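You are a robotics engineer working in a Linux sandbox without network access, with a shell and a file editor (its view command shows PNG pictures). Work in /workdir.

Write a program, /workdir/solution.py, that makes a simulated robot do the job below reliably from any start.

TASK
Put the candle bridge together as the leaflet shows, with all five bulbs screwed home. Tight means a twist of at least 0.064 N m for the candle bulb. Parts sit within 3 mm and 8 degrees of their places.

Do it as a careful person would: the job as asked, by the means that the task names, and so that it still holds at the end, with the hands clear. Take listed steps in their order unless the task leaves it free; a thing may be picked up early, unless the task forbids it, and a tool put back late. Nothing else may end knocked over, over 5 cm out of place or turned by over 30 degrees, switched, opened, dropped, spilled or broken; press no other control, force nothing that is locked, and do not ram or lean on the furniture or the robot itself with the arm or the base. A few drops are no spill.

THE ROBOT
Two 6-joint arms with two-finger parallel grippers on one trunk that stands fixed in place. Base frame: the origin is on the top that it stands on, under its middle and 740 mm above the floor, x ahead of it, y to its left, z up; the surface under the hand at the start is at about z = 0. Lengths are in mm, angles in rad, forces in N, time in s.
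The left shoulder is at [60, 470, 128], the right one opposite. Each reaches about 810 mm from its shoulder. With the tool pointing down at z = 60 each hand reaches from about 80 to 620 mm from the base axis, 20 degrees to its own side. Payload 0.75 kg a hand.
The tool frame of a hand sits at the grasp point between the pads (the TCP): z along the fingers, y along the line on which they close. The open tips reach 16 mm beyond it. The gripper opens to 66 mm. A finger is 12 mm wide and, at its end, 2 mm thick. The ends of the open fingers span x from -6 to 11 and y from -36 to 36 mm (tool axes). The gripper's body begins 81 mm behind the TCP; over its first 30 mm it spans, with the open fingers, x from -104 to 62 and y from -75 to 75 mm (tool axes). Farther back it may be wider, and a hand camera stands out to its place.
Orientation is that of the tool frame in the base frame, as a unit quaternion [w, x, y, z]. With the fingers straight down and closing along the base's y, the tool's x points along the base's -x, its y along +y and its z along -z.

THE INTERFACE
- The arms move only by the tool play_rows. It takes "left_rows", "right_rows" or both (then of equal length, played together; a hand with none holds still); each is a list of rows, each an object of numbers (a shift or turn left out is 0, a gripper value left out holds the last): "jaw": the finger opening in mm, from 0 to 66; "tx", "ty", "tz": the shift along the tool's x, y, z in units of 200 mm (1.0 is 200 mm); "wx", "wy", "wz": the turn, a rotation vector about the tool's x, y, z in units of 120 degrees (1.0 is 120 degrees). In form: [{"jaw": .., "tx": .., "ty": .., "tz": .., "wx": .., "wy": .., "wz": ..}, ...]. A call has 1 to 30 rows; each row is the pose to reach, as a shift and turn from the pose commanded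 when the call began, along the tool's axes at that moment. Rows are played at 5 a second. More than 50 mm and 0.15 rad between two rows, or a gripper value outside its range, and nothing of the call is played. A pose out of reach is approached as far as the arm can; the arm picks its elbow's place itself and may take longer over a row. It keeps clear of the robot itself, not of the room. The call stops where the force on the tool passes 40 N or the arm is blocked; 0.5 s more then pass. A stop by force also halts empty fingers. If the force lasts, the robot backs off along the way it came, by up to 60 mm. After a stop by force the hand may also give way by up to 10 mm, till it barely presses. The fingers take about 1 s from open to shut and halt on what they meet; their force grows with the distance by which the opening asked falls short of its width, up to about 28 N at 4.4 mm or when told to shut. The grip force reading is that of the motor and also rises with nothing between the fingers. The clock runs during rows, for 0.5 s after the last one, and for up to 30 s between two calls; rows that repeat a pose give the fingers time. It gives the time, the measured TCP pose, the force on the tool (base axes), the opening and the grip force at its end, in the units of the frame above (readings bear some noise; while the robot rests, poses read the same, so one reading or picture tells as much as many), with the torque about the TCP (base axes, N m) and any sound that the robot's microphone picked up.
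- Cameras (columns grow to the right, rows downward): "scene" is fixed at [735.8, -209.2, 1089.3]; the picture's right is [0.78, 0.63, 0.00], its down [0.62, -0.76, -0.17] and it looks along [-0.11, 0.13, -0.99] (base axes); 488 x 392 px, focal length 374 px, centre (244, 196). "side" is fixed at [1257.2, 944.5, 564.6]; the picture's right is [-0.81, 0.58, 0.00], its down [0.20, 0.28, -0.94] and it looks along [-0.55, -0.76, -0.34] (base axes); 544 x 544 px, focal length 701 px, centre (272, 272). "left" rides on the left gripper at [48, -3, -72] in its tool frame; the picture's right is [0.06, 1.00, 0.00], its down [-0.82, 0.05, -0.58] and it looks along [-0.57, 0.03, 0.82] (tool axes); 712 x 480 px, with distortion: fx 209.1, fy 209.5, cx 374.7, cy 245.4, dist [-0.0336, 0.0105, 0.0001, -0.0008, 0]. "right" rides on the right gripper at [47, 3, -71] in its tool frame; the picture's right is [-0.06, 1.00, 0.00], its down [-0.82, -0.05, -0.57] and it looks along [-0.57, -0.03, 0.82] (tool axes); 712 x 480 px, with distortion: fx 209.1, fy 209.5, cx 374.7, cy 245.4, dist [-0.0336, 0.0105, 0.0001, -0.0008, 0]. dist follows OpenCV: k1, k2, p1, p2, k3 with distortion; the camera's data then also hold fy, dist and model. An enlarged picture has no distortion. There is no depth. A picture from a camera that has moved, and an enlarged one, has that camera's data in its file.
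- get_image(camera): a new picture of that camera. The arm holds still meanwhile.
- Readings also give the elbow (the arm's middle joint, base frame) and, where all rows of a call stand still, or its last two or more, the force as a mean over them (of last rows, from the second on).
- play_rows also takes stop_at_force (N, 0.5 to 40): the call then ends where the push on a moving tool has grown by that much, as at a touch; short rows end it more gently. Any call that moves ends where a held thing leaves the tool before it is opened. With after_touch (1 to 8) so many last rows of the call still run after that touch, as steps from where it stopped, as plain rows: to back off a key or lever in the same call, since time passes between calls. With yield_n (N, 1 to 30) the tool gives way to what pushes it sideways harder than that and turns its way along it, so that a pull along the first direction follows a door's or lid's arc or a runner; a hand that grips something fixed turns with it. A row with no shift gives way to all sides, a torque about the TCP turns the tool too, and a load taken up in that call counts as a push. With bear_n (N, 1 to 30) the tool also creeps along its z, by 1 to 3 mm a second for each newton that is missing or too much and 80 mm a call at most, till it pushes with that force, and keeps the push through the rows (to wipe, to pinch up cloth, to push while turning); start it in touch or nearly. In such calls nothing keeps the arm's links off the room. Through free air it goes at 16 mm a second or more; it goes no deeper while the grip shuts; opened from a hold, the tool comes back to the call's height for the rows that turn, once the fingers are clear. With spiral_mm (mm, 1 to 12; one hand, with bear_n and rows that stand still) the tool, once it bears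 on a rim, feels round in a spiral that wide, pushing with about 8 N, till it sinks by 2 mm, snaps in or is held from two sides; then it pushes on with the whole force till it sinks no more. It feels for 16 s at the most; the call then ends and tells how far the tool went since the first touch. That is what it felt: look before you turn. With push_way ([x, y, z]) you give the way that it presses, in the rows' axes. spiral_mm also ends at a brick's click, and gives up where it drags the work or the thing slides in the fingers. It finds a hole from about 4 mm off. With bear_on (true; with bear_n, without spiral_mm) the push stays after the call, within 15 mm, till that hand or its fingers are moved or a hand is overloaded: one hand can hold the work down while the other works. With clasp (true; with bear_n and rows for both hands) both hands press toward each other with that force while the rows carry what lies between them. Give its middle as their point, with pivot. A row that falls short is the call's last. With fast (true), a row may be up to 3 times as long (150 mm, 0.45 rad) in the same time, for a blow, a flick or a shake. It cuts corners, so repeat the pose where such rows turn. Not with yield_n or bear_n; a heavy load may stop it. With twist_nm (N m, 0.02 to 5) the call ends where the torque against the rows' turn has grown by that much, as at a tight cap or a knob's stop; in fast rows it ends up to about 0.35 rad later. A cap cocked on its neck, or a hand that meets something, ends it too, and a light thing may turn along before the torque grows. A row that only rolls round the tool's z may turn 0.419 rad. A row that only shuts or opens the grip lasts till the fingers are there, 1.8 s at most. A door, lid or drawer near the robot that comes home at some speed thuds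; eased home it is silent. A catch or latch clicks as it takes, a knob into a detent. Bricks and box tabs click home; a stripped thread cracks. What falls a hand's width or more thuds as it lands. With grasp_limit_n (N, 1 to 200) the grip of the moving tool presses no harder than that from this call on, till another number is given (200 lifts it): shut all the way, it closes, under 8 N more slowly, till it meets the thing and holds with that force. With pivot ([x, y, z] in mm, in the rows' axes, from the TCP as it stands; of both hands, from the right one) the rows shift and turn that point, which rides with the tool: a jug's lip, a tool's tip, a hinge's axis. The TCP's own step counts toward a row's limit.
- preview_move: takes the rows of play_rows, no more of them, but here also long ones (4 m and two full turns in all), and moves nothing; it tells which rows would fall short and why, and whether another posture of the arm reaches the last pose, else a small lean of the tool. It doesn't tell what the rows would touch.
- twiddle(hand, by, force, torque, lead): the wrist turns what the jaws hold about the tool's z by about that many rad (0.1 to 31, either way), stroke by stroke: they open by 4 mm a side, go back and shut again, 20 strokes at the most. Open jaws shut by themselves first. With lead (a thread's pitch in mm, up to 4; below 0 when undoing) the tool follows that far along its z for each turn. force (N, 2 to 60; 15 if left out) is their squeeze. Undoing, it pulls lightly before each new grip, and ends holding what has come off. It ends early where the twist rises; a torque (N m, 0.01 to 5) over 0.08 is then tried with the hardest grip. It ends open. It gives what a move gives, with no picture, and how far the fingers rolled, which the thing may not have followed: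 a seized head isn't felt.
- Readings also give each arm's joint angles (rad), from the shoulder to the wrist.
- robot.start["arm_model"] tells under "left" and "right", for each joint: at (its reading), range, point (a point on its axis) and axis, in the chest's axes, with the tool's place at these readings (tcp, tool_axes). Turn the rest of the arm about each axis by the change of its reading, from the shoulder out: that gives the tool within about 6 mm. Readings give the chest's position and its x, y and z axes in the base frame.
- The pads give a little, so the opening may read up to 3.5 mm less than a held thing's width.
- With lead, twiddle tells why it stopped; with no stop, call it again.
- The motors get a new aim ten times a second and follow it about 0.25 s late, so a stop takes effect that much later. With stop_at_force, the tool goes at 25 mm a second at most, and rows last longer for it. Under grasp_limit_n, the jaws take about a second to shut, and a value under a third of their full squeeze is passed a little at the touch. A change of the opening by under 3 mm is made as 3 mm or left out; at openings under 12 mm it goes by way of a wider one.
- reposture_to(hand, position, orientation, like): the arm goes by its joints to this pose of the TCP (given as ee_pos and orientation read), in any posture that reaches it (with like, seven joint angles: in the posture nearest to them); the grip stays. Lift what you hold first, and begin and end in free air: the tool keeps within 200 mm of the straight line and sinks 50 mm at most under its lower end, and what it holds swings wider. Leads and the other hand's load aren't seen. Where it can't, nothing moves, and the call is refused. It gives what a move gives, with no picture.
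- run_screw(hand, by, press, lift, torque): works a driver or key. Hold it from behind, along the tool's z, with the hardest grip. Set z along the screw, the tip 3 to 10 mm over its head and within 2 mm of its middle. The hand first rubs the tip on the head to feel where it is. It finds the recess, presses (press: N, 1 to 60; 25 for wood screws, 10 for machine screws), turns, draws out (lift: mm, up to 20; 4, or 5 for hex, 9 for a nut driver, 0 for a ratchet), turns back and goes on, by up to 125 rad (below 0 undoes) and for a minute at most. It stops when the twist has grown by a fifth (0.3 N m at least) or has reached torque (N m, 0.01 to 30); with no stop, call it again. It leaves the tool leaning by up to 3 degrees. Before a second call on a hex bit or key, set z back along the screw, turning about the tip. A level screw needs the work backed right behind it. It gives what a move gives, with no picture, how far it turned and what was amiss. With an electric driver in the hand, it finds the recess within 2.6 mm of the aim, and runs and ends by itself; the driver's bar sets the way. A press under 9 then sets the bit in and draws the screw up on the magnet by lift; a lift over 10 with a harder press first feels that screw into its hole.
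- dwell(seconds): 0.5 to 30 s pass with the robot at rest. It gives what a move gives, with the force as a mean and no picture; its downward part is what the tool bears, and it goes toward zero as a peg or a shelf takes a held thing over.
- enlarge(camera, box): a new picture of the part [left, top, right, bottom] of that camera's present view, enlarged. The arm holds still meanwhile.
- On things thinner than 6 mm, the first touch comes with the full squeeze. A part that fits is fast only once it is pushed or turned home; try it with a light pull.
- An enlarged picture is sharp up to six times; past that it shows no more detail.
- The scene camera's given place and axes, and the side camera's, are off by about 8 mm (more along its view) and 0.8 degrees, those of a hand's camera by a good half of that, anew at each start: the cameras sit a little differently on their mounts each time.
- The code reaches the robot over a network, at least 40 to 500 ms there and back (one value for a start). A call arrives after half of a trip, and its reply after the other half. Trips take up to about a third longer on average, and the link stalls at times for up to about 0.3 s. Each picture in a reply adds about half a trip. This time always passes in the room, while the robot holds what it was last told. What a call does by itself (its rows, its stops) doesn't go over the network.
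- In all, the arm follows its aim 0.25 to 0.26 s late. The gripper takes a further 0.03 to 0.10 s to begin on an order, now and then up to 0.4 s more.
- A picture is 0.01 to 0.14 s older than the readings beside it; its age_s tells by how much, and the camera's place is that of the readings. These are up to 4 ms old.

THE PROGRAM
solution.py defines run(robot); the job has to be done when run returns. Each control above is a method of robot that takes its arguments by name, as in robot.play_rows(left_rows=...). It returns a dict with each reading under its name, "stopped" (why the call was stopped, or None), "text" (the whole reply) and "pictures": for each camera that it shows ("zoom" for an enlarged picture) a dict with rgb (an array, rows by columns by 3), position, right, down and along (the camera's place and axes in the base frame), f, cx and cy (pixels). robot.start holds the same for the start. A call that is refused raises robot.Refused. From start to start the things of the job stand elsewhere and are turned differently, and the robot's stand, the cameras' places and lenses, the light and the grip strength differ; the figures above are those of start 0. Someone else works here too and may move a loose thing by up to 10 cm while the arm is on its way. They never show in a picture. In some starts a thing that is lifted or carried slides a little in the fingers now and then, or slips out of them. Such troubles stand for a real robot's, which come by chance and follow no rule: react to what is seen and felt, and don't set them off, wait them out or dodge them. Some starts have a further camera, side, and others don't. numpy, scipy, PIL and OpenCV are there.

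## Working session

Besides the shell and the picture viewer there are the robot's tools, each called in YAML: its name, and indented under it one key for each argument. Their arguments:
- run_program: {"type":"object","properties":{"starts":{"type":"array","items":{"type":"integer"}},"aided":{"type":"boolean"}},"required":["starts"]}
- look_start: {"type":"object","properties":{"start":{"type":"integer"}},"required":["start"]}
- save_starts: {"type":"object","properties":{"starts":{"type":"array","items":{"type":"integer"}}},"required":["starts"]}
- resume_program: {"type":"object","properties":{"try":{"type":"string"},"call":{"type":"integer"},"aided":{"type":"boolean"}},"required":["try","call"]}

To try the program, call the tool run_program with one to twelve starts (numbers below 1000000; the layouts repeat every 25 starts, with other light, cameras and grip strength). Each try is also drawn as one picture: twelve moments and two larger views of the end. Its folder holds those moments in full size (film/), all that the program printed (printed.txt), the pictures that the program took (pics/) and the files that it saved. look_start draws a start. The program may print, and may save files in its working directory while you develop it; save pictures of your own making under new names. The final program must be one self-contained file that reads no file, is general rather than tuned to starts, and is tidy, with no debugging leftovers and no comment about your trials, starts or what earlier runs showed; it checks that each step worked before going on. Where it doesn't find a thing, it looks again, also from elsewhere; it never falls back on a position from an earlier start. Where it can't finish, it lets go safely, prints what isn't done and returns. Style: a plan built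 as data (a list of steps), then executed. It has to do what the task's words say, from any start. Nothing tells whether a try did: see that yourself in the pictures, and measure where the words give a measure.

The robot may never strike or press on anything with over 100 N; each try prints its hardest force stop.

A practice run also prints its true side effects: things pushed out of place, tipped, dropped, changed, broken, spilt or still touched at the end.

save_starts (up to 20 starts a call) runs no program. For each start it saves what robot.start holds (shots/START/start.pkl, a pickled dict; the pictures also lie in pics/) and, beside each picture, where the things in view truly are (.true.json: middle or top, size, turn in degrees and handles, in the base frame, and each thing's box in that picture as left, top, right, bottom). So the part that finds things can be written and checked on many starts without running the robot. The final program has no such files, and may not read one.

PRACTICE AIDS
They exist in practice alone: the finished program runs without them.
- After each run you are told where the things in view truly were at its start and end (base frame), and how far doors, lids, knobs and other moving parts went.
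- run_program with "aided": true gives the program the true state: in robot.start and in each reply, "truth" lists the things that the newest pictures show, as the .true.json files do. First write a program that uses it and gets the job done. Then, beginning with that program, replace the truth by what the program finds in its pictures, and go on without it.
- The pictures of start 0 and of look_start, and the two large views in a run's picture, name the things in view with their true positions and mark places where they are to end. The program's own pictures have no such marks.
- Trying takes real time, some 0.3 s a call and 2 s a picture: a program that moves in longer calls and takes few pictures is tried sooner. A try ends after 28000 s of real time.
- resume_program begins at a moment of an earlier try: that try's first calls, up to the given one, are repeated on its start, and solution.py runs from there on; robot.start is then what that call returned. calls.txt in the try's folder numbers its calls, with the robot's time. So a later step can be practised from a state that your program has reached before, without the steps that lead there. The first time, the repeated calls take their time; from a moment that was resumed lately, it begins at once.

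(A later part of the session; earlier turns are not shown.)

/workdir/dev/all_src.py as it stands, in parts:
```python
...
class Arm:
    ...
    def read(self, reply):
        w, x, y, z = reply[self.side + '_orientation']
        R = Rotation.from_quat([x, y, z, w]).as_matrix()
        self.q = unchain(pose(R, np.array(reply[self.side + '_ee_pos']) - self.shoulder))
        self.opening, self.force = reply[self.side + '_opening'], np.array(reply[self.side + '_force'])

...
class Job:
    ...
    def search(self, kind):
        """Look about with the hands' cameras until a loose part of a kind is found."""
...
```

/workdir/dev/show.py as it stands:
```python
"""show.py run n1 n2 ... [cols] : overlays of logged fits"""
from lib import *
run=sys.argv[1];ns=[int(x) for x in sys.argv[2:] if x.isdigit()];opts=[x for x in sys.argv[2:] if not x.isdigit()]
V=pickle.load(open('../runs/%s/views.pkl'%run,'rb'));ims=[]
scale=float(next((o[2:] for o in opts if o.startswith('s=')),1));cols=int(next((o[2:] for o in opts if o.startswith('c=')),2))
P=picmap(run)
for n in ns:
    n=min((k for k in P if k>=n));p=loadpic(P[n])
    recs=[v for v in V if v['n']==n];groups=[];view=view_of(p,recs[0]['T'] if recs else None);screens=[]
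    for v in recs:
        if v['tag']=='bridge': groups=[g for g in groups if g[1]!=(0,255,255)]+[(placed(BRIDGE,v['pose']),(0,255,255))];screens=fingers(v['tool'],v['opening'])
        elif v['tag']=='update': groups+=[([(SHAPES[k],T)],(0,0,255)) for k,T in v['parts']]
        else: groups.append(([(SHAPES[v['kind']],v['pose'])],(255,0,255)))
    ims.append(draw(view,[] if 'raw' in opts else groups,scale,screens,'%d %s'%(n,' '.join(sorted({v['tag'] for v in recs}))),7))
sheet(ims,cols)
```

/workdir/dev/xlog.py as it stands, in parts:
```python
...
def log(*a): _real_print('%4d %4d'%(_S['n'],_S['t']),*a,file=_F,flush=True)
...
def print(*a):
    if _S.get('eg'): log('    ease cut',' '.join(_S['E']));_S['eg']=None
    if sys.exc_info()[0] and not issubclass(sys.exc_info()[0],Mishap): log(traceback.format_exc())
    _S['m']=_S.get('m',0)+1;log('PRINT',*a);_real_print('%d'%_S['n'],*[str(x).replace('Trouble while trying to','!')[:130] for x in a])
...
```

```bash
cd /workdir/dev; python3 show.py 047_start419 1211 1226 1230 1243 1245 1247 1258 1270 1283 1295 1297 1313 s=0.62 c=3 raw; W=170 ./L 047_start419 1225 1297 | grep -v "check_seats" | grep -v "bridge n" | head -90
```

```text
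1225 2318 check_grip bulb True n111/0.79 n110/0.81 [ 1.2 0.3 -0.2] 0.7
1225 2318 INSERT bulb bridge[-20 165] h18/-78 jaw32 q [-0.3 0.8 1.2 -1.2 1.9 -1. ]
1227 2325 check_grip bulb True n82/0.68 n82/0.68 n83/0.68 n83/0.68 n80/0.65 n78/0.70 n43/0.35 n102/0.47 [-0.7 -1. -1.2] 1.2
1229 2330 grip 0 16.8 Tq [0.03, 0.08, -0.04] F [0.3, -0.1, 1.9]
1230 2330 check_grip bulb True n84/0.62 n85/0.63 n92/0.60 n82/0.59 n95/0.49 n83/0.62 n38/0.43 n106/0.53 [-0. 0. 0.] 0.0
1239 2343 ease 9.3/1.1/1/0 7.6/0.2/1/2 5.7/1.3/0/2 3.7/1.3/3/7 2.7/0.7/1/6 1.5/0.5/1/6 -0.6/1.0/4/1 -0.6/1.0/0/5 miss [ 0.9 0.2 -0.6] F [-5.0, 2.6, 0.9]
1240 2343 check_grip bulb True n72/0.64 n68/0.64 n71/0.63 n71/0.58 n58/0.47 n80/0.60 n47/0.33 n99/0.58 [0.6 1.2 0.9] 0.9
1240 2343 let go, foot off rest [0.6 1.7 0.3] F [-5.0, 2.6, 0.9]
1240 2343 before opening Tq [0.01, -0.04, 0.12] F [-5.0, 2.6, 0.9]
1241 2346 grip 32 32.8 Tq [-0.04, -0.05, 0.12] F [-6.1, 2.0, 1.1]
1243 2348 seats True [('sleeve', 165, 1)]
1243 2348 INSPECT sleeve
1245 2354 seats True []
1245 2354 SCREW bridge[-20 165]
1245 2354 stroke left h18/0 from -236 arc 328
1247 2361 bulb_depth bulb n61 f0.82 l0.70 [-0. -0.3 1.3] 0.3
1247 2361 depth 3.14 [438.5 139.8 109. ]
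1248 2364 settle [1. 1. 0.4] calls 1
1249 2364 bulb_depth bulb n93 f0.79 l0.70 [-0.6 0.4 -1.8] 1.7
1249 2364 depth 4.82 [438.6 139.5 108.7]
1251 2367 settle [-0. 0.6 -0.5] calls 2
1252 2368 grip 0 16.6 Tq [-0.03, -0.06, -0.1] F [-2.6, 2.7, 0.4]
1254 2386 before opening Tq [0.05, -0.03, 0.07] F [2.2, -1.6, -0.7]
1255 2388 grip 32 31.6 Tq [0.01, -0.05, 0.05] F [3.6, -2.1, 1.5]
1255 2388 turned 5.72 of 5.72 False off [0.8 0.4 2.5]
1257 2400 settle [-0.5 -0.9 -1.2] calls 0
1258 2400 bulb_depth bulb n96 f0.77 l0.63 [-0.3 0.3 -1.4] 1.3
1258 2400 depth 6.13 [438.8 139.8 108.8]
1260 2403 settle [ 0. -0.3 0.7] calls 2
1261 2404 grip 0 16.6 Tq [0.03, -0.15, 0.02] F [-6.3, 4.0, 0.2]
1263 2421 before opening Tq [0.22, -0.04, 0.06] F [5.7, -4.0, -0.4]
1264 2422 grip 32 32.4 Tq [0.1, 0.04, 0.05] F [5.2, -5.2, 1.4]
1264 2422 turned 5.72 of 5.72 False off [-0.1 0.2 0.6]
1266 2434 settle [-0.3 -0.2 -0.9] calls 0
1267 2434 bulb_depth bulb n94 f0.80 l0.71 [-0.3 0.2 -1.5] 1.2
1267 2434 depth 7.67 [438.8 139.8 108.8]
1268 2436 settle [-0.3 0. 0.9] calls 1
1269 2438 grip 0 16.0 Tq [0.02, 0.02, 0.03] F [-1.4, 0.7, 0.7]
1271 2451 before opening Tq [0.17, 0.04, 0.05] F [5.2, -4.8, 1.9]
1272 2453 grip 32 32.2 Tq [0.04, 0.05, 0.01] F [4.6, -3.9, 0.9]
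1272 2453 turned 5.72 of 5.72 False off [0. 0.9 2.3]
1274 2465 settle [-0.5 0.5 -1.4] calls 0
1275 2465 bulb_depth bulb n94 f0.83 l0.75 [-0.3 0.1 -1.5] 1.1
1275 2465 depth 9.31 [438.9 139.9 109. ]
1279 2470 settle [-1.3 0.4 -1.9] calls 4
1280 2471 grip 0 16.4 Tq [0.01, 0.06, 0.01] F [4.5, -4.8, -0.1]
1281 2478 REPLY stopped in row 18 (left hand): the torque grew by the amount asked; the commanded pose is now the measured one []
1281 2478 before opening Tq [0.06, -0.01, -0.26] F [2.7, -1.0, 0.4]
1282 2479 grip 32 32.4 Tq [0.01, -0.03, -0.04] F [1.6, -1.0, -0.2]
1282 2479 turned 1.88 of 4.27 True off [-1.8 0.5 -0.9]
1284 2485 settle [-0.3 -0. -0.3] calls 1
1285 2485 bulb_depth bulb n96 f0.82 l0.75 [-0.7 0.4 -0.9] 1.7
1285 2485 depth 10.35 [438.5 139.8 108.9]
1289 2490 settle [-0.4 0.1 -0.6] calls 4
1290 2492 grip 0 16.6 Tq [0.04, 0.02, -0.05] F [5.5, -3.8, 0.3]
1291 2493 REPLY stopped in row 3 (left hand): the torque grew by the amount asked; the commanded pose is now the measured one []
1291 2493 before opening Tq [0.09, -0.04, -0.21] F [2.0, -1.7, 3.2]
1292 2495 grip 32 31.6 Tq [0.07, 0.04, -0.07] F [1.8, -2.7, 1.3]
1292 2495 turned 0.05 of 2.90 True off [ 0.6 -0.7 0. ]
1294 2497 settle [-0.2 -0.1 -1.8] calls 1
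1295 2497 bulb_depth bulb n98 f0.81 l0.72 [-0.7 0. 0.5] 1.1
1295 2497 depth 10.12 [438.4 139.7 109.1]
1297 2500 seats True []
```

View /workdir/m.png

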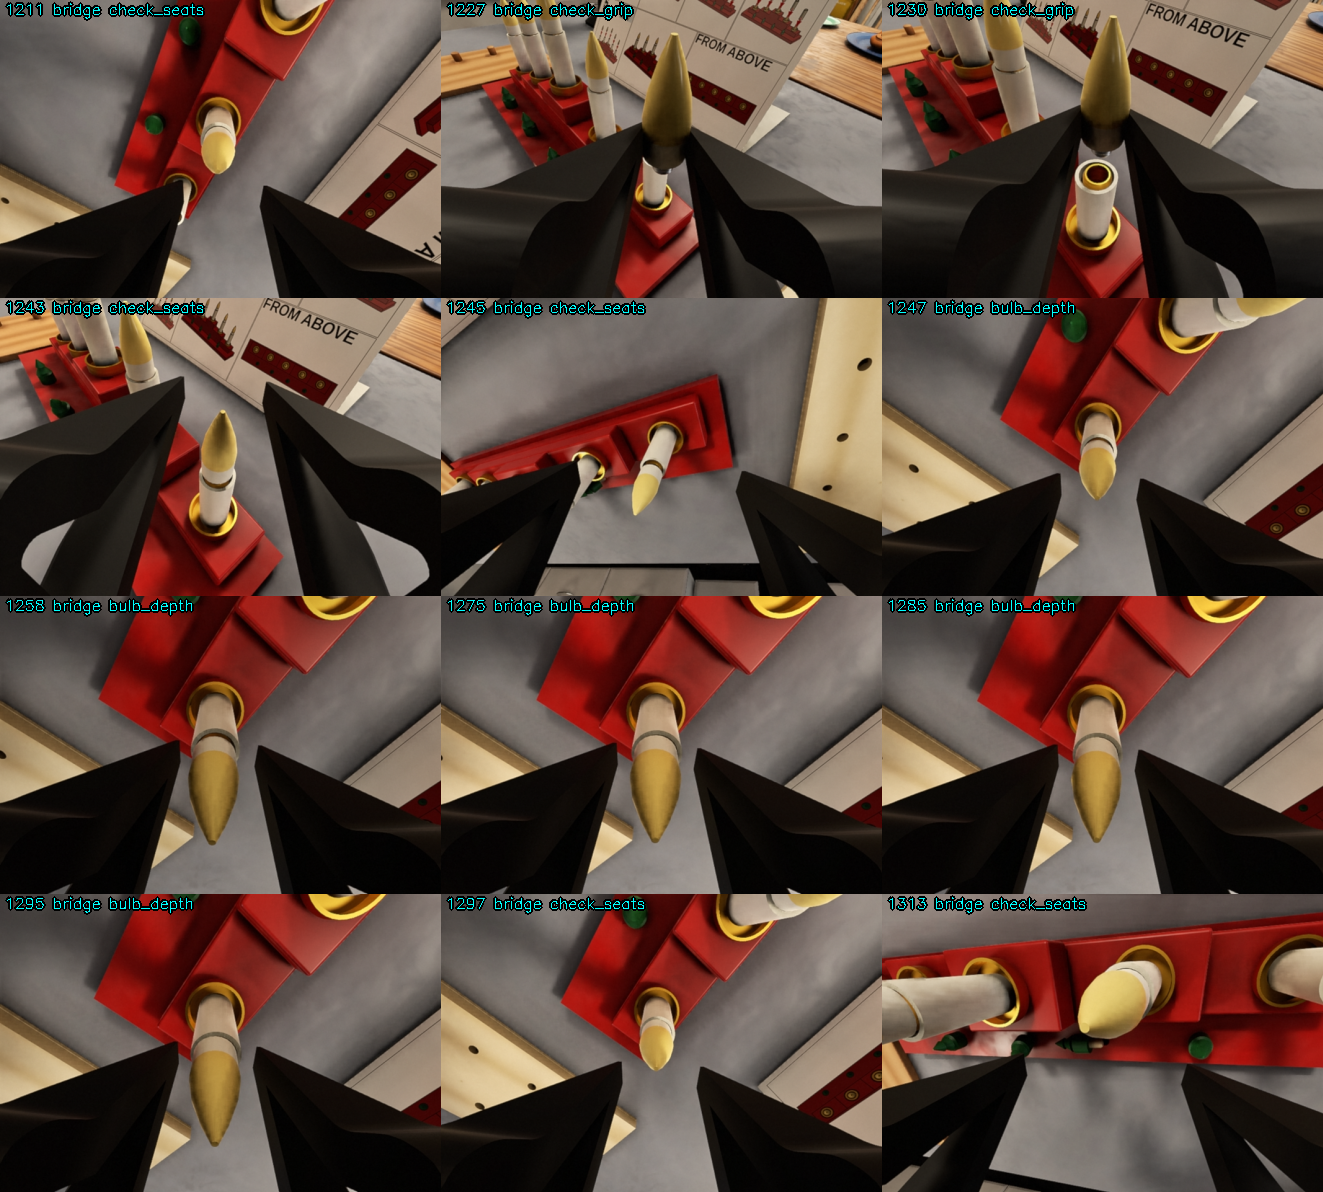

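```bash
cd /workdir; sed -n 1,75p src/g_world.py; cd dev; cat > tl.py <<'E'
import glob,re
for run in sorted(glob.glob('/workdir/runs/0[34]*')):
    try: L=open(run+'/log.txt').read().split('\n')
    except: continue
    seen=False;lost=[];ins=[]
    for l in L:
        w=l.split()
        if len(w)<4: continue
        if w[2]=='INSERT' and w[3]=='bulb': seen=True;ins.append(w[0]+':'+re.search(r'h\d+/-?\d+',l)[0] if re.search(r'h\d+/-?\d+',l) else '?')
        if seen and (w[2]=='TAKE' and w[4]=='tree' or 'SHOVE tree' in l): lost.append(w[0])
    if seen: print(run[14:],'LOST '+lost[0] if lost else '    ',' '.join(ins))
E
python3 tl.py | cut -c1-150
```

```text
# ---------------------------------------------------------------- what is known of the workplace

COUNTS = {'tree': 4, 'cup': 5, 'sleeve': 5, 'bulb': 5}
POST_MOUTHS = [foot + POST_HEIGHT * UP for foot in POST_FEET]
# How far below the mouth of its place a part's foot is: at the least and as a rule when it is let go, and at rest.
DEPTHS = {'tree': (4.5, 9.0, 12.0), 'cup': (6.0, 22.0, POST_HEIGHT + 0.7), 'sleeve': (10.0, 35.0, POST_HEIGHT - 1.7),
          'bulb': (2.3, 4.2, 4.2)}
STAND_DEPTHS = {'tree': 12.0, 'bulb': 10.3}
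BULB_ENGAGED, BULB_HOME = 5.5, 9.7


class Spot:
    """A place for a part: a hole or post of a fixture with the depths below its mouth, or a patch of the table."""

    def __init__(self, kind, fixture, mouth, depths=(0.0, 0.0, 0.0), axis=UP, risk=0.0):
        self.kind, self.fixture, self.mouth, self.axis = kind, fixture, np.array(mouth, float), axis
        (self.enough, self.let_go, self.at_rest), self.risk = depths, risk

    def pose(self, world, depth):
        own = axis_pose(self.mouth - depth * UP, self.axis)
        return world.fixtures[self.fixture] @ own if self.fixture else own


SEATS = {kind: [Spot(kind, 'bridge', mouth, DEPTHS[kind], risk=1.0)
                for mouth in (TREE_HOLES if kind == 'tree' else POST_MOUTHS)] for kind in SHAPES}
STAND_SPOTS = [Spot(kind, 'stand', mouth, (depth,) * 3)
               for kind, depth in STAND_DEPTHS.items() for mouth in STAND_HOLES[kind]]
# On its way from one arm to the other, a tree may wait in an empty socket, where it can lean.
SOCKET_SPOTS = [Spot('tree', 'bridge', mouth, (7.0, 9.0, 11.0), risk=0.7) for mouth in POST_MOUTHS[1:4]]
SOCKET_LEANS = [(0, 0)] + [(tilt * DEG, bearing * DEG) for tilt in (7, 14) for bearing in range(0, 360, 30)]


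class World:
    """The poses of the fixtures and the parts.

    Phantoms were not there on a closer look, snags are tool poses that failed; parts were brought to visited spots."""

    def __init__(self, fixtures):
        self.fixtures, self.parts, self.phantoms, self.snags, self.visited = fixtures, [], [], [], []
        self.terrain = Terrain(fixtures)

    def solids(self, *names):
        return [solid for name in names for solid in placed(FIXTURES[name], self.fixtures[name])]

    def screens(self):
        return [(LEAFLET_SPACE, self.fixtures['leaflet']), (BEYOND_TABLE, self.fixtures['edge'])]

    def loose(self, kind=None):
        return [part for part in self.parts if not part.seated and kind in (None, part.kind)]

    def seated(self, kind=None):
        return [part for part in self.parts if part.seated and kind in (None, part.kind)]

    def aboard(self):
        return [part for part in self.parts if part.spot]

    def in_seat(self, seat):
        return next((part for part in self.seated() if part.spot is seat), None)

    def short_of(self):
        return [kind for kind, count in COUNTS.items() if len(self.trusted(kind)) < count]

    def trusted(self, kind):
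        return [part for part in self.parts if part.kind == kind and (part.seated or not part.doubts)]

    def is_covered(self, part):
        return any(other.spot.mouth[1] == part.spot.mouth[1] and other.centre[2] > part.centre[2]
                   for other in self.seated())

    def adopt(self, fixtures):
        """Take in new poses of fixtures; the parts on the bridge ride with it."""
        back = inverse(self.fixtures['bridge'])
        self.fixtures.update(fixtures)
030_start1      62:h23/69 168:h18/45 287:h24/35 392:h18/11 513:h17/0
030_start2      63:h17/24 101:h18/23 203:h17/66 208:h18/67 312:h20/40 416:h21/32 552:h23/12
030_start4      61:h19/23 94:h20/24 178:h22/54 262:h22/40 359:h19/35 520:h19/55
030_start5      64:h17/24 94:h20/43 196:h22/54 199:h22/54 219:h22/54 267:h23/56 287:h23/56 307:h23/56 356:h24/56 376:h24/56 396:h24/56 446:h22/55
030_start6      62:h22/66 159:h17/44 271:h23/35 389:h22/44 493:h18/-79
030_start7      61:h17/34 93:h19/23 190:h23/67 286:h23/55 389:h18/44 422:h18/46 597:h18/-78
031_start0      766:h24/66 867:h21/44 965:h24/34 1107:h23/13 1217:h16/90
031_start10      710:h17/32 749:h22/23 829:h22/55 912:h18/34 1012:h17/12 1105:h22/78
031_start11      756:h19/1 790:h19/19 876:h15/55 1021:h23/35 1117:h18/12 1230:h28/18 1314:h17/46
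031_start2      874:h18/24 913:h17/22 1000:h17/66 1004:h17/65 1008:h17/65 1041:h16/65 1137:h22/42 1231:h24/24 1352:h18/1
031_start4      733:h19/23 763:h21/24 862:h25/55 962:h20/45 1052:h24/24 1190:h20/55
031_start5      847:h17/45 881:h19/34 967:h16/55 1074:h21/42 1216:h23/34 1333:h18/-1
031_start6      778:h21/65 873:h17/44 960:h24/35 1075:h22/44 1177:h18/-78
031_start7      865:h18/34 895:h21/24 979:h23/69 1070:h24/55 1187:h18/44 1320:h17/-79
031_start8      992:h18/56 1093:h20/39 1220:h21/34 1356:h18/12 1451:h21/42
031_start9      858:h17/2 889:h23/37 892:h23/37 896:h21/52 980:h23/68 984:h23/66 1098:h23/45 1214:h23/24 1317:h19/1
032_start103      932:h17/50 1020:h21/46 1115:h24/24 1232:h18/2 1336:h20/32
032_start112      869:h22/24 906:h19/39 997:h22/43 1089:h18/-78 1241:h16/54 1358:h17/55
032_start113      853:h17/55 889:h20/12 983:h21/54 1084:h24/35 1236:h17/12 1363:h15/89
032_start114      999:h18/54 1090:h24/45 1196:h23/34 1315:h21/34 1412:h23/-91
032_start115      786:h17/23 820:h19/43 921:h23/53 1019:h22/42 1158:h15/23 1265:h18/-79
032_start116      821:h24/35 856:h19/32 943:h23/41 959:h23/39 993:h22/34
032_start117 LOST 1420 781:h17/23 817:h18/35 907:h23/44 919:h23/44 1049:h22/23 1179:h17/56 1306:h16/-66
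032_start118      841:h17/11 878:h22/42 965:h17/55 1057:h23/35 1198:h23/41 1329:h16/-79
032_start119      910:h17/54 993:h21/44 1085:h23/35 1214:h22/12 1308:h16/-79
032_start121      1042:h18/24 1073:h24/22 1143:h23/24 1176:h18/42 1272:h23/24 1306:h20/41
032_start123      834:h17/12 866:h21/33 955:h18/12 989:h21/36 1078:h23/55 1167:h17/-79 1317:h17/55
033_start116      793:h22/35 826:h18/34 917:h21/40 1034:h21/32 1184:h18/-78 1337:h16/55
033_start121      805:h18/24 837:h16/42 927:h21/23 957:h15/42 1048:h23/42 1175:h22/23 1287:h16/54
033_start220      816:h16/56 932:h17/44 1029:h25/35 1189:h18/12 1283:h16/0
033_start222      746:h21/55 750:h21/54 847:h16/44 947:h17/30 1069:h18/12 1163:h18/11
034_start200      824:h26/68 922:h23/44 1019:h21/31 1182:h23/11 1278:h17/90
034_start201      732:h17/54 824:h22/44 917:h24/35 1053:h18/12 1151:h17/9
034_start202      765:h17/23 798:h17/32 882:h17/66 980:h21/39 1083:h23/24 1216:h24/13
034_start204      792:h16/23 827:h17/23 919:h22/54 1015:h16/45 1111:h23/24 1264:h17/-66
034_start205      742:h16/45 780:h18/33 868:h24/54 960:h18/44 1085:h16/23 1198:h23/31
034_start206      1213:h23/68 1312:h18/45 1420:h24/34 1582:h25/45 1677:h18/-79
034_start207      791:h18/35 827:h20/24 915:h24/67 1005:h16/44 1106:h23/34 1252:h17/-79
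034_start208      837:h18/54 932:h22/43 1053:h24/35 1188:h19/12 1276:h21/42
034_start209      763:h18/1 801:h21/54 879:h21/64 913:h17/23 1004:h21/41 1151:h22/24 1247:h18/0
034_start210      960:h18/23 999:h18/34 1083:h21/54 1198:h17/34 1297:h17/12 1410:h21/77
034_start211      765:h18/0 797:h17/33 882:h18/56 974:h19/-65 1076:h17/13 1196:h18/1
034_start224      820:h19/45 851:h18/24 940:h18/54 1034:h23/43 1184:h16/12 1298:h17/90
036_start303      698:h17/55 794:h19/38 892:h22/24 1026:h18/1 1115:h23/33
036_start312      843:h22/24 880:h18/43 961:h22/43 1060:h17/-79 1238:h19/55 1399:h16/56
036_start313      801:h16/55 845:h16/11 942:h21/54 1043:h23/35 1178:h17/12 1270:h16/89 1373:h15/55
036_start314      907:h17/54 998:h23/45 1091:h23/34 1234:h21/32 1331:h18/-79
036_start315 LOST 879 692:h17/23 723:h18/42 807:h19/55 839:h16/23 1038:h22/40 1197:h22/23 1304:h17/-78
036_start316      778:h23/35 809:h18/34 906:h21/55 1018:h23/30 1171:h22/33
036_start317      782:h18/24 816:h15/33 909:h23/45 1052:h24/37 1170:h16/54 1290:h17/-66
036_start318      860:h17/11 907:h17/43 1001:h24/55 1100:h24/35 1271:h25/33 1390:h18/-79
036_start319      754:h18/54 852:h24/44 954:h22/34 1085:h23/12 1189:h17/-79
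036_start320 LOST 1427 845:h18/55 948:h17/43 1054:h25/35 1188:h22/12 1285:h17/1
036_start321      741:h18/23 773:h15/42 864:h22/24 899:h17/43 989:h23/45 1004:h23/44 1143:h23/24 1242:h16/54
036_start323      799:h17/12 837:h16/31 929:h22/34 960:h18/23 1046:h22/55 1148:h17/-79 1311:h17/55
043_start316      100:h19/-66
044_start400      846:h23/65 940:h22/44 1027:h22/34 1188:h22/11 1311:h18/-67
044_start401      822:h23/66 920:h17/44 1017:h22/35 1167:h18/9 1305:h18/-1
044_start402      769:h18/23 802:h13/22 890:h17/67 925:h18/23 1023:h20/44 1122:h21/23 1252:h23/13
044_start404      825:h18/23 863:h18/22 959:h22/55 1057:h15/45 1164:h21/23 1326:h17/55
044_start405      746:h16/45 781:h18/34 874:h21/54 974:h18/45 1142:h16/23 1233:h20/34
044_start406      739:h24/65 842:h18/45 940:h23/35 1095:h23/44 1197:h16/-78
044_start407      735:h17/35 777:h19/23 867:h23/65 953:h16/44 1051:h21/35 1203:h18/-79
044_start408      815:h18/55 913:h22/39 1032:h23/34 1168:h18/12 1269:h20/43
044_start409      735:h18/0 776:h15/53 868:h17/1 906:h15/53 1003:h23/45 1150:h21/23 1264:h17/0
044_start410      767:h17/23 806:h16/33 902:h18/44 937:h17/23 939:h17/23 943:h20/21
044_start411      763:h15/1 797:h16/32 884:h15/55 978:h23/34 1081:h18/12 1183:h20/-66
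044_start420      815:h18/55 910:h18/45 999:h23/35 1152:h18/12 1245:h18/1
045_start402      60:h16/55 99:h17/23 140:h17/24 179:h17/10 218:h15/23 257:h17/23 296:h15/10 331:h16/24 369:h15/23
045_start404      57:h18/43 113:h17/23 154:h19/22 194:h16/11 232:h18/23 274:h18/24 312:h17/11 352:h18/24 392:h18/23
045_start405      64:h18/45 155:h23/24 196:h18/43 231:h17/33 274:h16/44 318:h18/44 353:h17/33 386:h17/43 427:h19/45
045_start407      61:h17/55 95:h18/23 133:h16/24 172:h17/11 213:h16/23 252:h17/21 291:h15/10 331:h18/25 372:h17/23
045_start410      62:h17/33 106:h16/34 144:h19/34 182:h17/11 229:h18/32 269:h17/34 312:h18/14 357:h18/23 402:h17/23
045_start411      64:h19/-66 101:h18/23 141:h18/23 181:h16/12 218:h16/23 252:h15/22 290:h16/11 325:h17/23 364:h16/23
046_start323      62:h24/55 130:h18/24 172:h15/23 210:h16/11 254:h17/24 295:h19/24 333:h17/13 395:h17/24 437:h19/24 476:h16/12 540:h15/23 582:h16/18 5
046_start405      64:h17/45 124:h18/45 184:h18/44 242:h18/34 291:h18/44 333:h16/43 369:h17/34 432:h17/43 471:h17/40 528:h16/33 588:h17/44 649:h17/44
046_start409      61:h23/44 138:h17/45 202:h14/44 265:h17/22 334:h17/42 396:h17/43 431:h16/23 474:h19/44 532:h16/32 589:h16/22 630:h16/44 670:h18/35
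046_start410      61:h17/32 101:h17/33 141:h17/34 180:h17/11 221:h16/23 349:h17/30 387:h18/13 391:h21/32 410:h19/31 429:h19/30 448:h20/30 467:h20/30 4
047_start403      721:h19/55 806:h23/45 903:h23/24 1036:h18/1 1126:h23/33
047_start412      841:h23/24 879:h12/44 972:h23/44 1095:h20/-79 1289:h16/55 1419:h17/55
047_start413      889:h17/55 943:h17/13 1040:h20/54 1143:h23/35 1288:h17/12 1383:h16/90 1419:h16/91 1440:h16/90 1486:h17/55
047_start414      867:h16/54 956:h22/45 1055:h22/34 1199:h22/33 1289:h19/-79
047_start415      858:h16/23 896:h17/42 986:h18/55 1086:h22/44 1240:h22/24 1352:h17/-78
047_start416      791:h24/35 836:h18/33 926:h23/41 1045:h21/32 1192:h17/-79 1401:h17/55
047_start417      759:h18/24 802:h20/35 910:h24/45 1044:h23/24 1190:h17/-78 1308:h16/-66
047_start418 LOST 1360 756:h18/12 801:h15/43 890:h23/55 983:h25/36 1132:h21/41 1225:h15/-79
047_start419 LOST 1348 786:h18/55 878:h24/45 983:h24/34 1130:h22/12 1225:h18/-78
047_start421      753:h18/24 788:h19/43 875:h23/23 915:h14/43 1003:h20/39 1134:h24/24 1250:h17/55
047_start423      787:h17/12 823:h11/33 913:h17/12 946:h16/33 1043:h23/55 1143:h17/-79 1320:h16/55 1353:h16/54
047_start435      701:h18/33 739:h19/23 824:h23/56 914:h18/34 1009:h16/12 1120:h22/-90
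```

```bash
cd /workdir; cat src/j_run.py; sed -n 75,150p src/g_world.py; cat dev/n4.py; grep -n "def take" -A42 src/i_job.py; grep -n "^def pose" -A10 src/a_geom.py
```

```text
# ---------------------------------------------------------------- the plan

# The leaflet's order of the kinds; within a kind, the places that are hardest to reach come first.
ORDER = {'tree': (1, 2, 0, 3), 'cup': (4, 3, 2, 1, 0), 'sleeve': (4, 3, 2, 1, 0), 'bulb': (0, 1, 2, 3, 4)}
Step = namedtuple('Step', 'words action is_done subject tries')


def make_plan(job):
    plan = [Step('get over a mishap', job.recover, job.is_steady, (), 100),
            Step('find the bridge and the parts', job.survey, job.is_surveyed, (), 40)]
    plan += [Step(f'line the {arm.side} arm up with the bridge', job.calibrate, job.is_calibrated, (arm,), 6)
             for arm in job.arms]
    for kind, places in ORDER.items():
        for place in places:
            seat = SEATS[kind][place]
            plan.append(Step(f'find a {kind} for place {place + 1}', job.look_for, job.is_at_hand, (seat,), 6))
            plan.append(Step(f'put a {kind} in place {place + 1}', job.fill, job.is_filled, (seat,), 30))
            if kind == 'bulb':
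                plan.append(Step(f'screw bulb {place + 1} home', job.screw, job.is_tight, (seat,), 12))
        plan.append(Step(f'check the {kind}s', job.inspect, job.is_inspected, (kind,), 20))
    return plan + [Step('take the hands away', job.withdraw, job.is_withdrawn, (), 10),
                   Step('look the finished bridge over', job.survey, job.is_reviewed, (), 4)]


def unfinished(plan):
    return [step for step in plan if not step.is_done(*step.subject)]


def execute(job, plan):
    """Work on the first step that is not done, until all are done or one has had all its tries."""
    tried = Counter()
    while (left := unfinished(plan)) and tried[left[0]] < left[0].tries:
        step = left[0]
        tried[step] += 1
        try:
            step.action(*step.subject)
        except (Mishap, job.robot.Refused, ArithmeticError, LookupError, ValueError, cv2.error) as mishap:
            print(f'Trouble while trying to {step.words}: {mishap}')
            job.shaken = True


def run(robot):
    job = Job(robot)
    plan = make_plan(job)
    execute(job, plan)
    execute(job, [step for step in plan if step.action in (job.recover, job.withdraw)])
    for step in unfinished(plan):
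        print('Not done:', step.words)
        self.fixtures.update(fixtures)
        for part in self.aboard():
            part.T = self.fixtures['bridge'] @ back @ part.T
        self.terrain = Terrain(self.fixtures)

    def is_free(self, spot):
        T = spot.pose(self, spot.at_rest)
        centre, r = apply(T, SHAPES[spot.kind].centre), SHAPES[spot.kind].r
        others = self.parts if spot.kind == 'tree' else self.loose()
        return not self.in_seat(spot) and clearance([part.solid for part in others], centre) > r + 1

    def evidence(self, view, around, radius, screens=()):
        return Evidence(view.around(around, radius + 45, 0.8), self.terrain, self.solids('bridge', 'rack', 'stand'),
                        self.screens() + list(screens))

    def update(self, view, around, radius, screens=(), phantoms=()):
        """Find anew the parts that a view shows about a point; one that should be there and is not found is doubted."""
        def inside(part):
            return not part.spot and dist(part.centre[:2], around[:2]) < radius

        def rivals(part):
            return [old for old in self.loose()
                    if (old.kind == part.kind and dist(old.centre, part.centre) < 1.6 * old.shape.r)
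                    or (old in shown and clearance([part.solid], old.centre) < old.shape.r - 1)]

        evidence = self.evidence(view, around, radius, screens)
        shown = [part for part in self.parts
                 if inside(part) and evidence.shows(part, [other for other in self.parts if other is not part])]
        evidence.explain([part for part in self.parts if part not in shown])
        likely = [Part(spot.kind, spot.pose(self, spot.at_rest), 4.0) for spot in STAND_SPOTS]
        likely += [Part(part.kind, part.T, 0.5) for part in shown]
        found = [part for part in evidence.find(around, radius, filter(inside, likely))
                 if not any(other.kind == part.kind and dist(other.centre, part.centre) < 12 for other in phantoms)
                 and not any(old.share > 2 * part.share and not old.doubts for old in rivals(part))]
        for part in shown:
            part.doubts += 1
        for part in found:
            for old in rivals(part):
                part.failures = max(part.failures, old.failures)
                self.drop(old)
        self.parts = [part for part in self.parts if part.spot or part.doubts < 3] + found
        for kind, count in COUNTS.items():
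            ranked = sorted(self.trusted(kind), key=lambda part: (bool(part.spot), part.share + 0.1 * (part in found)))
            for part in ranked[:-count]:
                self.drop(part)
        return [part for part in found if part in self.parts]

    def find_aboard(self, view):
        """Find again parts of the kinds that are short, at the places on the bridge that such parts were brought to."""
        taken = [part.spot for part in self.aboard()]
        spots = [spot for spot in self.visited if spot.kind in self.short_of() and spot not in taken]
        evidence = self.evidence(view, self.fixtures['bridge'][:3, 3], 215) if spots else None
        for spot in spots:
            T, seated = spot.pose(self, spot.at_rest), spot not in SOCKET_SPOTS
            poses = [T] if seated else [axis_pose(T[:3, 3], directions(*lean)) for lean in SOCKET_LEANS]
            part = max((evidence.best_near(Part(spot.kind, P)) for P in poses), key=lambda part: part.score)
            if part.score > 0:
                part.T, part.spot, part.seated, part.checked = T if seated else part.T, spot, seated, seated
                self.add(part)

    def review(self, view):
        """With a view of the whole table: forget doubted parts that are not needed; doubt seated ones not seen."""
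        self.parts = [part for part in self.parts if part in self.trusted(part.kind) or part.kind in self.short_of()]
        evidence = self.evidence(view, self.fixtures['bridge'][:3, 3], 215) if self.seated() else None
        for part in self.seated():
            score, most = evidence.rate(evidence.best_near(part))
            part.checked &= score > -0.1 * (most + 3)

    def add(self, part):
        self.parts.append(part)
        self.phantoms = [other for other in self.phantoms if dist(other.centre, part.centre) > 30]

    def drop(self, part):
        """Forget a part that is not where it was thought to be."""
        if part in self.parts:
            self.parts.remove(part)
from lib import *
import re,ast
rng=np.random.default_rng(int(sys.argv[1]));F=[]
for f in sorted(glob.glob('../runs/03[46]_*/log.txt')):
    l=next(l for l in open(f) if 'SURVEY' in l);d=ast.literal_eval(l[l.index('{'):l.index('}')+1])
    F.append((f[8:20],{k:pose(rot_z(a*DEG),(x,y,0)) for k,((x,y),a) in d.items()}))
class R: start=pickle.load(open('../shots/16/start.pkl','rb'))
job=Job(R);cases=[]
for it in range(int(sys.argv[2])):
    name,fx=F[rng.integers(len(F))];w=job.world=World(dict(fx));kind=list(ORDER)[rng.integers(4)]
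    for k in ORDER:
        for j in ORDER[k][:len(ORDER[k])-(k==kind)]:
            s=SEATS[k][j];p=Part(k,s.pose(w,9.7 if k=='bulb' else s.at_rest));p.spot,p.seated=s,True;w.add(p)
        if k==kind: break
    seat=SEATS[kind][ORDER[kind][-1]];room=Room(w);sh=SHAPES[kind];side=1 if kind in STAND_HOLES else -1
    while True:
        c=np.array([rng.uniform(290,700),side*rng.uniform(60,480),0]);a=directions(np.pi/2,rng.uniform(0,7))
        T=axis_pose(c-sh.bottom*UP,UP) if kind=='cup' else axis_pose(c+sh.r*UP-a*sh.centre[2],a)
        X=apply(T,SKINS[kind][::10])
        if (room.maps[0].take(room.cells(X))<=1).all(): break
    b=Part(kind,T);w.add(b);out=[]
    for n in range(4):
        c=job.plan_carry(seat)
        if c: out.append('carry%.0f'%c.cost);break
        s=best_shove(w,job.arms,b)
        if not s: out.append('STUCK');break
        out.append('shove%s'%np.int_(s[2][:2]));b.T=shifted(b.T,s[2])
    if len(out)>1 or out[0]=='STUCK': cases.append((name,fx,kind,T,out));pickle.dump(cases,open('n4_%s.pkl'%sys.argv[1],'wb'))
    print(it,name,kind,np.int_(apply(T,sh.centre)),T[:2,2],*out,flush=True)
312:    def take(self, carry):
313-        """Look at a part from afar and from near, grip it and lift it, unless it lies otherwise than planned."""
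314-        arm = carry.arm
315-        arm.spread_fingers()
316-        self.hover(arm, carry.tool)
317-        part = self.find_again(arm, carry.part)
318-        part.failures += 0.3
319-        if not self.follow_part(carry, part):
320-            return
321-        arm.jaw = float(carry.jaw)
322-        self.go(arm, arm.tool_at(column(arm, carry.tool)[4]))
323-        if not (self.pinpoint(arm, arm.look(3, part.centre), part) and self.follow_part(carry, part)):
324-            part.failures += 0.7
325-            return
326-        arm.jaw, start, goal = float(carry.jaw), raised(carry.tool, 22), apply(carry.tool, PAD)
327-        part.failures, part.exact = part.failures + 2, False
328-        try:
329-            arm.slide(start, 8)
330-            if arm.ease(PAD, goal, unit(goal - apply(start, PAD)), 5, 8, 1.2) > 3.5:
331-                raise Mishap(f'the fingers do not get round a {part.kind}')
332-            if not -5 < arm.grip(0, carry.squeeze) - carry.width < 1.5:
333-                raise Mishap(f'the grip on a {part.kind} reads {arm.opening} mm')
334-        except Mishap:
335-            self.world.snags.append(carry.tool)
336-            self.stale = True
337-            raise
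338-        carry.grip = carry.steady_grip = centred(inverse(arm.tool) @ carry.tool @ carry.grip)
339-        arm.held = carry
340-        self.world.drop(part)
341-        self.lift(arm)
342-        self.check_grip(arm, arm.look(2.5, apply(arm.tool @ carry.grip, part.shape.centre)))
343-        carry.steady_grip = carry.grip
344-
345-    def socket_of(self, arm):
346-        """The socket that a held bulb is in, if any."""
347-        seats = SEATS['bulb'] if arm.held and arm.held.part.kind == 'bulb' else ()
348-        return next((seat for seat in seats if dist(arm.load_foot, seat.pose(self.world, 5)[:3, 3]) < 5), None)
349-
350-    def depth_in(self, arm, socket):
351-        """How deep the held bulb is in a socket, even of a lifted bridge; in doubt it is taken to be in there."""
352-        view = arm.look(1.5, arm.load_foot)
353-        self.check_grip(arm, view)
354-        bridge, fit = self.fit_bridge(arm, view, arm.load_foot, spread_of((3, 3, 5), 0.02))
63:def pose(R=np.eye(3), p=(0, 0, 0)):
64-    T = np.zeros(np.broadcast_shapes(np.shape(R)[:-2], np.shape(p)[:-1]) + (4, 4))
65-    T[..., :3, :3], T[..., :3, 3], T[..., 3, 3] = R, p, 1
66-    return T
67-
68-
69-def inverse(T):
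70-    R = np.swapaxes(T[..., :3, :3], -1, -2)
71-    return pose(R, -(R @ T[..., :3, 3:])[..., 0])
72-
73-
```

```bash
cd /workdir/dev; W=150 ./L 047_start413 1369 1490 | grep -v "check_seats" | cut -c1-130 | head -70
```

```text
1369 2086 bridge n241 f0.85 l0.78 [ 0.2 -1. 0.9] [ 0.2 0.2 -0. ]
1369 2086 seats True []
1369 2086 TAKE left bulb [599.5 156.7 9.2] tilt90 h17/90r11 jaw25 > bridge[-20 165] 8.4 cpu130
1372 2094 update [('bulb', [598, 157, 9], 90, 0.67)]
1372 2094 pinpoint bulb n66 f0.69 l0.43 [ 0.5 -0.8 -1.5] 1.7 [599.2 156.8 7.7] tilt88
1374 2096 pinpoint bulb n148 f0.81 l0.69 [-0.2 0.1 -0.1] 1.0 [598.3 157.3 9.4] tilt89
1380 2103 ease 13.9/2.1/1/5 9.2/0.5/1/1 6.5/1.6/2/1 -2.1/1.5/1/4 -1.2/2.3/1/11 miss [-1.8 1.2 -1.5] F [-9.7, 5.8, 0.4]
1381 2105 grip 0 16.8 Tq [-0.09, -0.04, -0.06] F [-10.5, 7.3, -0.4]
1383 2107 check_grip bulb True n104/0.78 n106/0.78 [-0.6 0.2 0.3] 0.7
1383 2107 INSERT bulb bridge[-20 165] h16/90 jaw32 q [-0.3 0.9 1.2 -1.4 1.9 2.1]
1385 2113 check_grip bulb True n58/0.65 n57/0.66 n54/0.67 n71/0.55 n66/0.48 n50/0.49 n69/0.43 n46/0.58 [-0.6 -1.8 0.3] 2.6
1385 2113 bridge n225 f0.74 l0.50 [0.8 0.7 0.4] [ 0.1 0.1 -0.4]
1387 2117 grip 0 17.1 Tq [0.04, 0.09, -0.1] F [2.0, 0.2, 1.8]
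1388 2117 check_grip bulb True n78/0.66 n76/0.65 n75/0.66 n78/0.51 n73/0.66 n78/0.55 n46/0.45 n105/0.49 [ 0.7 1.6 -0.6] 1.6
1388 2117 bridge n108 f0.67 l0.31 [-0.3 -1.7 0.2] [ 0.1 0.2 -0.1]
1399 2129 ease 12.0/0.4/1/2 10.4/0.1/2/1 8.6/0.2/2/0 6.2/0.5/1/1 5.2/0.6/2/1 3.8/0.8/3/2 3.8/0.9/5/3 3.6/0.9/6/3 3.5/0.8/8/0 3.7/0
1400 2129 check_grip bulb True n71/0.62 n68/0.61 n53/0.64 n48/0.70 n71/0.41 n53/0.65 n59/0.46 n53/0.62 [-0.1 -0.1 0.1] 0.2
1403 2133 check_grip bulb True n79/0.66 n78/0.68 n76/0.67 n116/0.48 n76/0.65 n90/0.55 n49/0.51 n96/0.55 [-0.1 -0.2 0.1] 0.3
1403 2133 bridge n146 f0.67 l0.33 [ 1.8 1.4 -0.4] [-0. -0.4 -0.5]
1414 2145 ease 14.8/0.7/1/5 13.3/0.4/1/0 11.5/0.2/2/3 9.3/0.2/2/3 8.2/0.4/1/0 5.4/0.8/1/1 4.8/0.7/3/2 4.8/0.7/5/3 4.7/0.6/7/3 4.8/
1415 2145 check_grip bulb True n73/0.65 n71/0.63 n70/0.65 n60/0.67 n72/0.38 n70/0.64 n53/0.46 n69/0.62 [ 0.1 0.2 -0.2] 0.3
1418 2149 check_grip bulb True n79/0.67 n78/0.67 n77/0.67 n80/0.57 n75/0.66 n74/0.52 n52/0.51 n98/0.54 [0.1 0.1 0. ] 0.2
1418 2149 bridge n162 f0.67 l0.15 [ 2.1 3.7 -0.6] [-0.1 -0. -0.6]
1418 2149 bridge n153 f0.35 l0.17 [-4.5 3.2 -0.2] [ 0.3 -0.1 -2.4]
1418 2149 PRINT Trouble while trying to put a bulb in place 5: the bridge is not where it was
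1419 2151 grip 0 16.8 Tq [0.03, 0.01, 0.09] F [-2.2, 0.7, 2.5]
1419 2151 INSERT bulb bridge[-20 165] h16/91 jaw32 q [-0.2 0.6 1.9 -1.8 1.5 2.5]
1421 2154 check_grip bulb True n58/0.72 n58/0.72 [-0.4 -0.7 0.4] 0.8
1421 2154 bridge n88 f0.66 l0.46 [ 0.7 -0.3 0. ] [ 0. 0.4 -0.3]
1423 2158 grip 0 17.1 Tq [0.09, 0.05, 0.01] F [1.0, -0.6, 1.7]
1424 2158 check_grip bulb True n77/0.73 n77/0.73 [ 0.1 0.5 -0.2] 0.7
1424 2158 bridge n20 f0.40 l0.18 [ 2.5 0.3 -0. ] [ 0. -0. -0.]
1424 2158 bridge n23 f0.51 l0.22 [ 2.2 -3.8 0.5] [ 0.1 -0.3 1.9]
1424 2158 PRINT Trouble while trying to put a bulb in place 5: the bridge is not where it was
1425 2159 grip 0 16.8 Tq [0.03, 0.01, 0.07] F [-1.2, 0.0, 1.1]
1440 2165 aboard 18
1440 2165 SURVEY {'bridge': ([464.0, -1.0], -0.4), 'rack': ([528.0, -339.0], -2.0), 'stand': ([522.0, 331.0], -0.4), 'leaflet': ([
1440 2165 INSERT bulb bridge[-20 165] h16/90 jaw32 q [-0.4 0.4 2.2 -2.4 1.2 2.8]
1442 2178 check_grip bulb True n62/0.72 n62/0.72 [ 0.3 -0.5 0.1] 0.8
1442 2178 bridge n208 f0.65 l0.42 [2. 0.4 0.8] [-0.1 0.2 -0.5]
1444 2181 grip 0 17.1 Tq [0.11, 0.09, -0.01] F [0.4, 1.1, 2.8]
1445 2181 check_grip bulb True n78/0.73 n78/0.73 [-0.2 0.5 -0.1] 0.9
1445 2181 bridge n74 f0.50 l0.16 [1.3 0.7 0.1] [-0.1 0. 1.1]
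1445 2181 bridge n63 f0.66 l0.43 [-7.1 2.4 0.3] [-0. -0.1 2.9]
1456 2194 ease 15.3/0.6/2/1 13.2/1.0/0/1 9.8/1.1/2/0 7.7/0.1/1/1 6.6/0.5/2/0 4.5/0.6/3/0 4.5/0.5/3/0 4.4/0.5/5/1 4.3/0.5/6/2 4.5/0
1457 2194 check_grip bulb True n76/0.72 n76/0.72 [-0.1 0.1 -0.1] 0.1
1460 2197 check_grip bulb True n78/0.73 n79/0.73 [-0. -0.1 0. ] 0.3
1460 2197 bridge n95 f0.56 l0.20 [ 0.6 -0.6 0.5] [-0. 0.2 -0.5]
1460 2197 bridge n93 f0.63 l0.21 [-11.9 -5.1 0. ] [-0.2 0.3 5.2]
1460 2197 PRINT Trouble while trying to put a bulb in place 5: the bridge is not where it was
1461 2198 grip 0 16.8 Tq [0.07, 0.1, -0.06] F [1.7, -0.2, 2.7]
1461 2198 SETDOWN bulb table[431 490] h16/90
1463 2206 check_grip bulb True n108/0.81 n108/0.81 [-0.2 0.1 0.2] 0.3
1470 2214 ease 7.7/0.4/2/1 3.6/0.2/2/1 2.0/0.4/4/0 1.9/0.6/7/1 1.6/0.7/11/1 1.7/1.0/3/1 miss [ 0.9 -0.6 1.7] F [0.4, 1.4, 3.6]
1470 2214 let go, foot off rest [ 0.9 -0.6 0. ] F [0.4, 1.4, 3.6]
1470 2214 before opening Tq [0.11, -0.01, -0.01] F [0.4, 1.4, 3.6]
1471 2215 grip 32 32.5 Tq [0.01, 0.03, 0.01] F [2.3, 0.4, -0.3]
1472 2217 TAKE left bulb [460. 490. 9.2] tilt90 h17/55 jaw32 > bridge[-20 165] 2.7 cpu144
1474 2220 update [('bulb', [460, 495, 9], 90, 0.8)]
1474 2220 pinpoint bulb n61 f0.80 l0.69 [0.9 0.1 1.5] 2.8 [461.3 495.1 10.7] tilt87
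1476 2222 pinpoint bulb n124 f0.80 l0.50 [-0.5 -0.1 -0.5] 2.3 [460.8 495.1 10.2] tilt89
1483 2230 ease 17.5/1.0/2/0 12.3/0.5/2/0 7.7/0.5/1/1 2.2/0.5/2/0 -0.0/0.3/1/1 0.4/0.6/0/2 miss [-0.6 -0.1 0.4] F [-2.0, -1.3, 0.6]
1484 2232 grip 0 16.8 Tq [-0.07, 0.03, -0.06] F [1.8, 0.2, 0.0]
1486 2234 check_grip bulb True n108/0.79 n108/0.80 [-0. -0.4 -0.4] 0.4
1486 2234 INSERT bulb bridge[-20 165] h17/55 jaw32 q [-0.3 0.7 1.2 -0.9 1.7 2. ]
1488 2240 check_grip bulb True n47/0.75 n49/0.75 [0.8 0.7 0.3] 1.7
1488 2240 bridge n506 f0.78 l0.59 [ 0.6 -1.2 0.1] [ 0.2 0.1 -0.1]
1490 2243 grip 0 17.1 Tq [0.0, 0.03, 0.08] F [-1.6, 0.3, 1.1]
```

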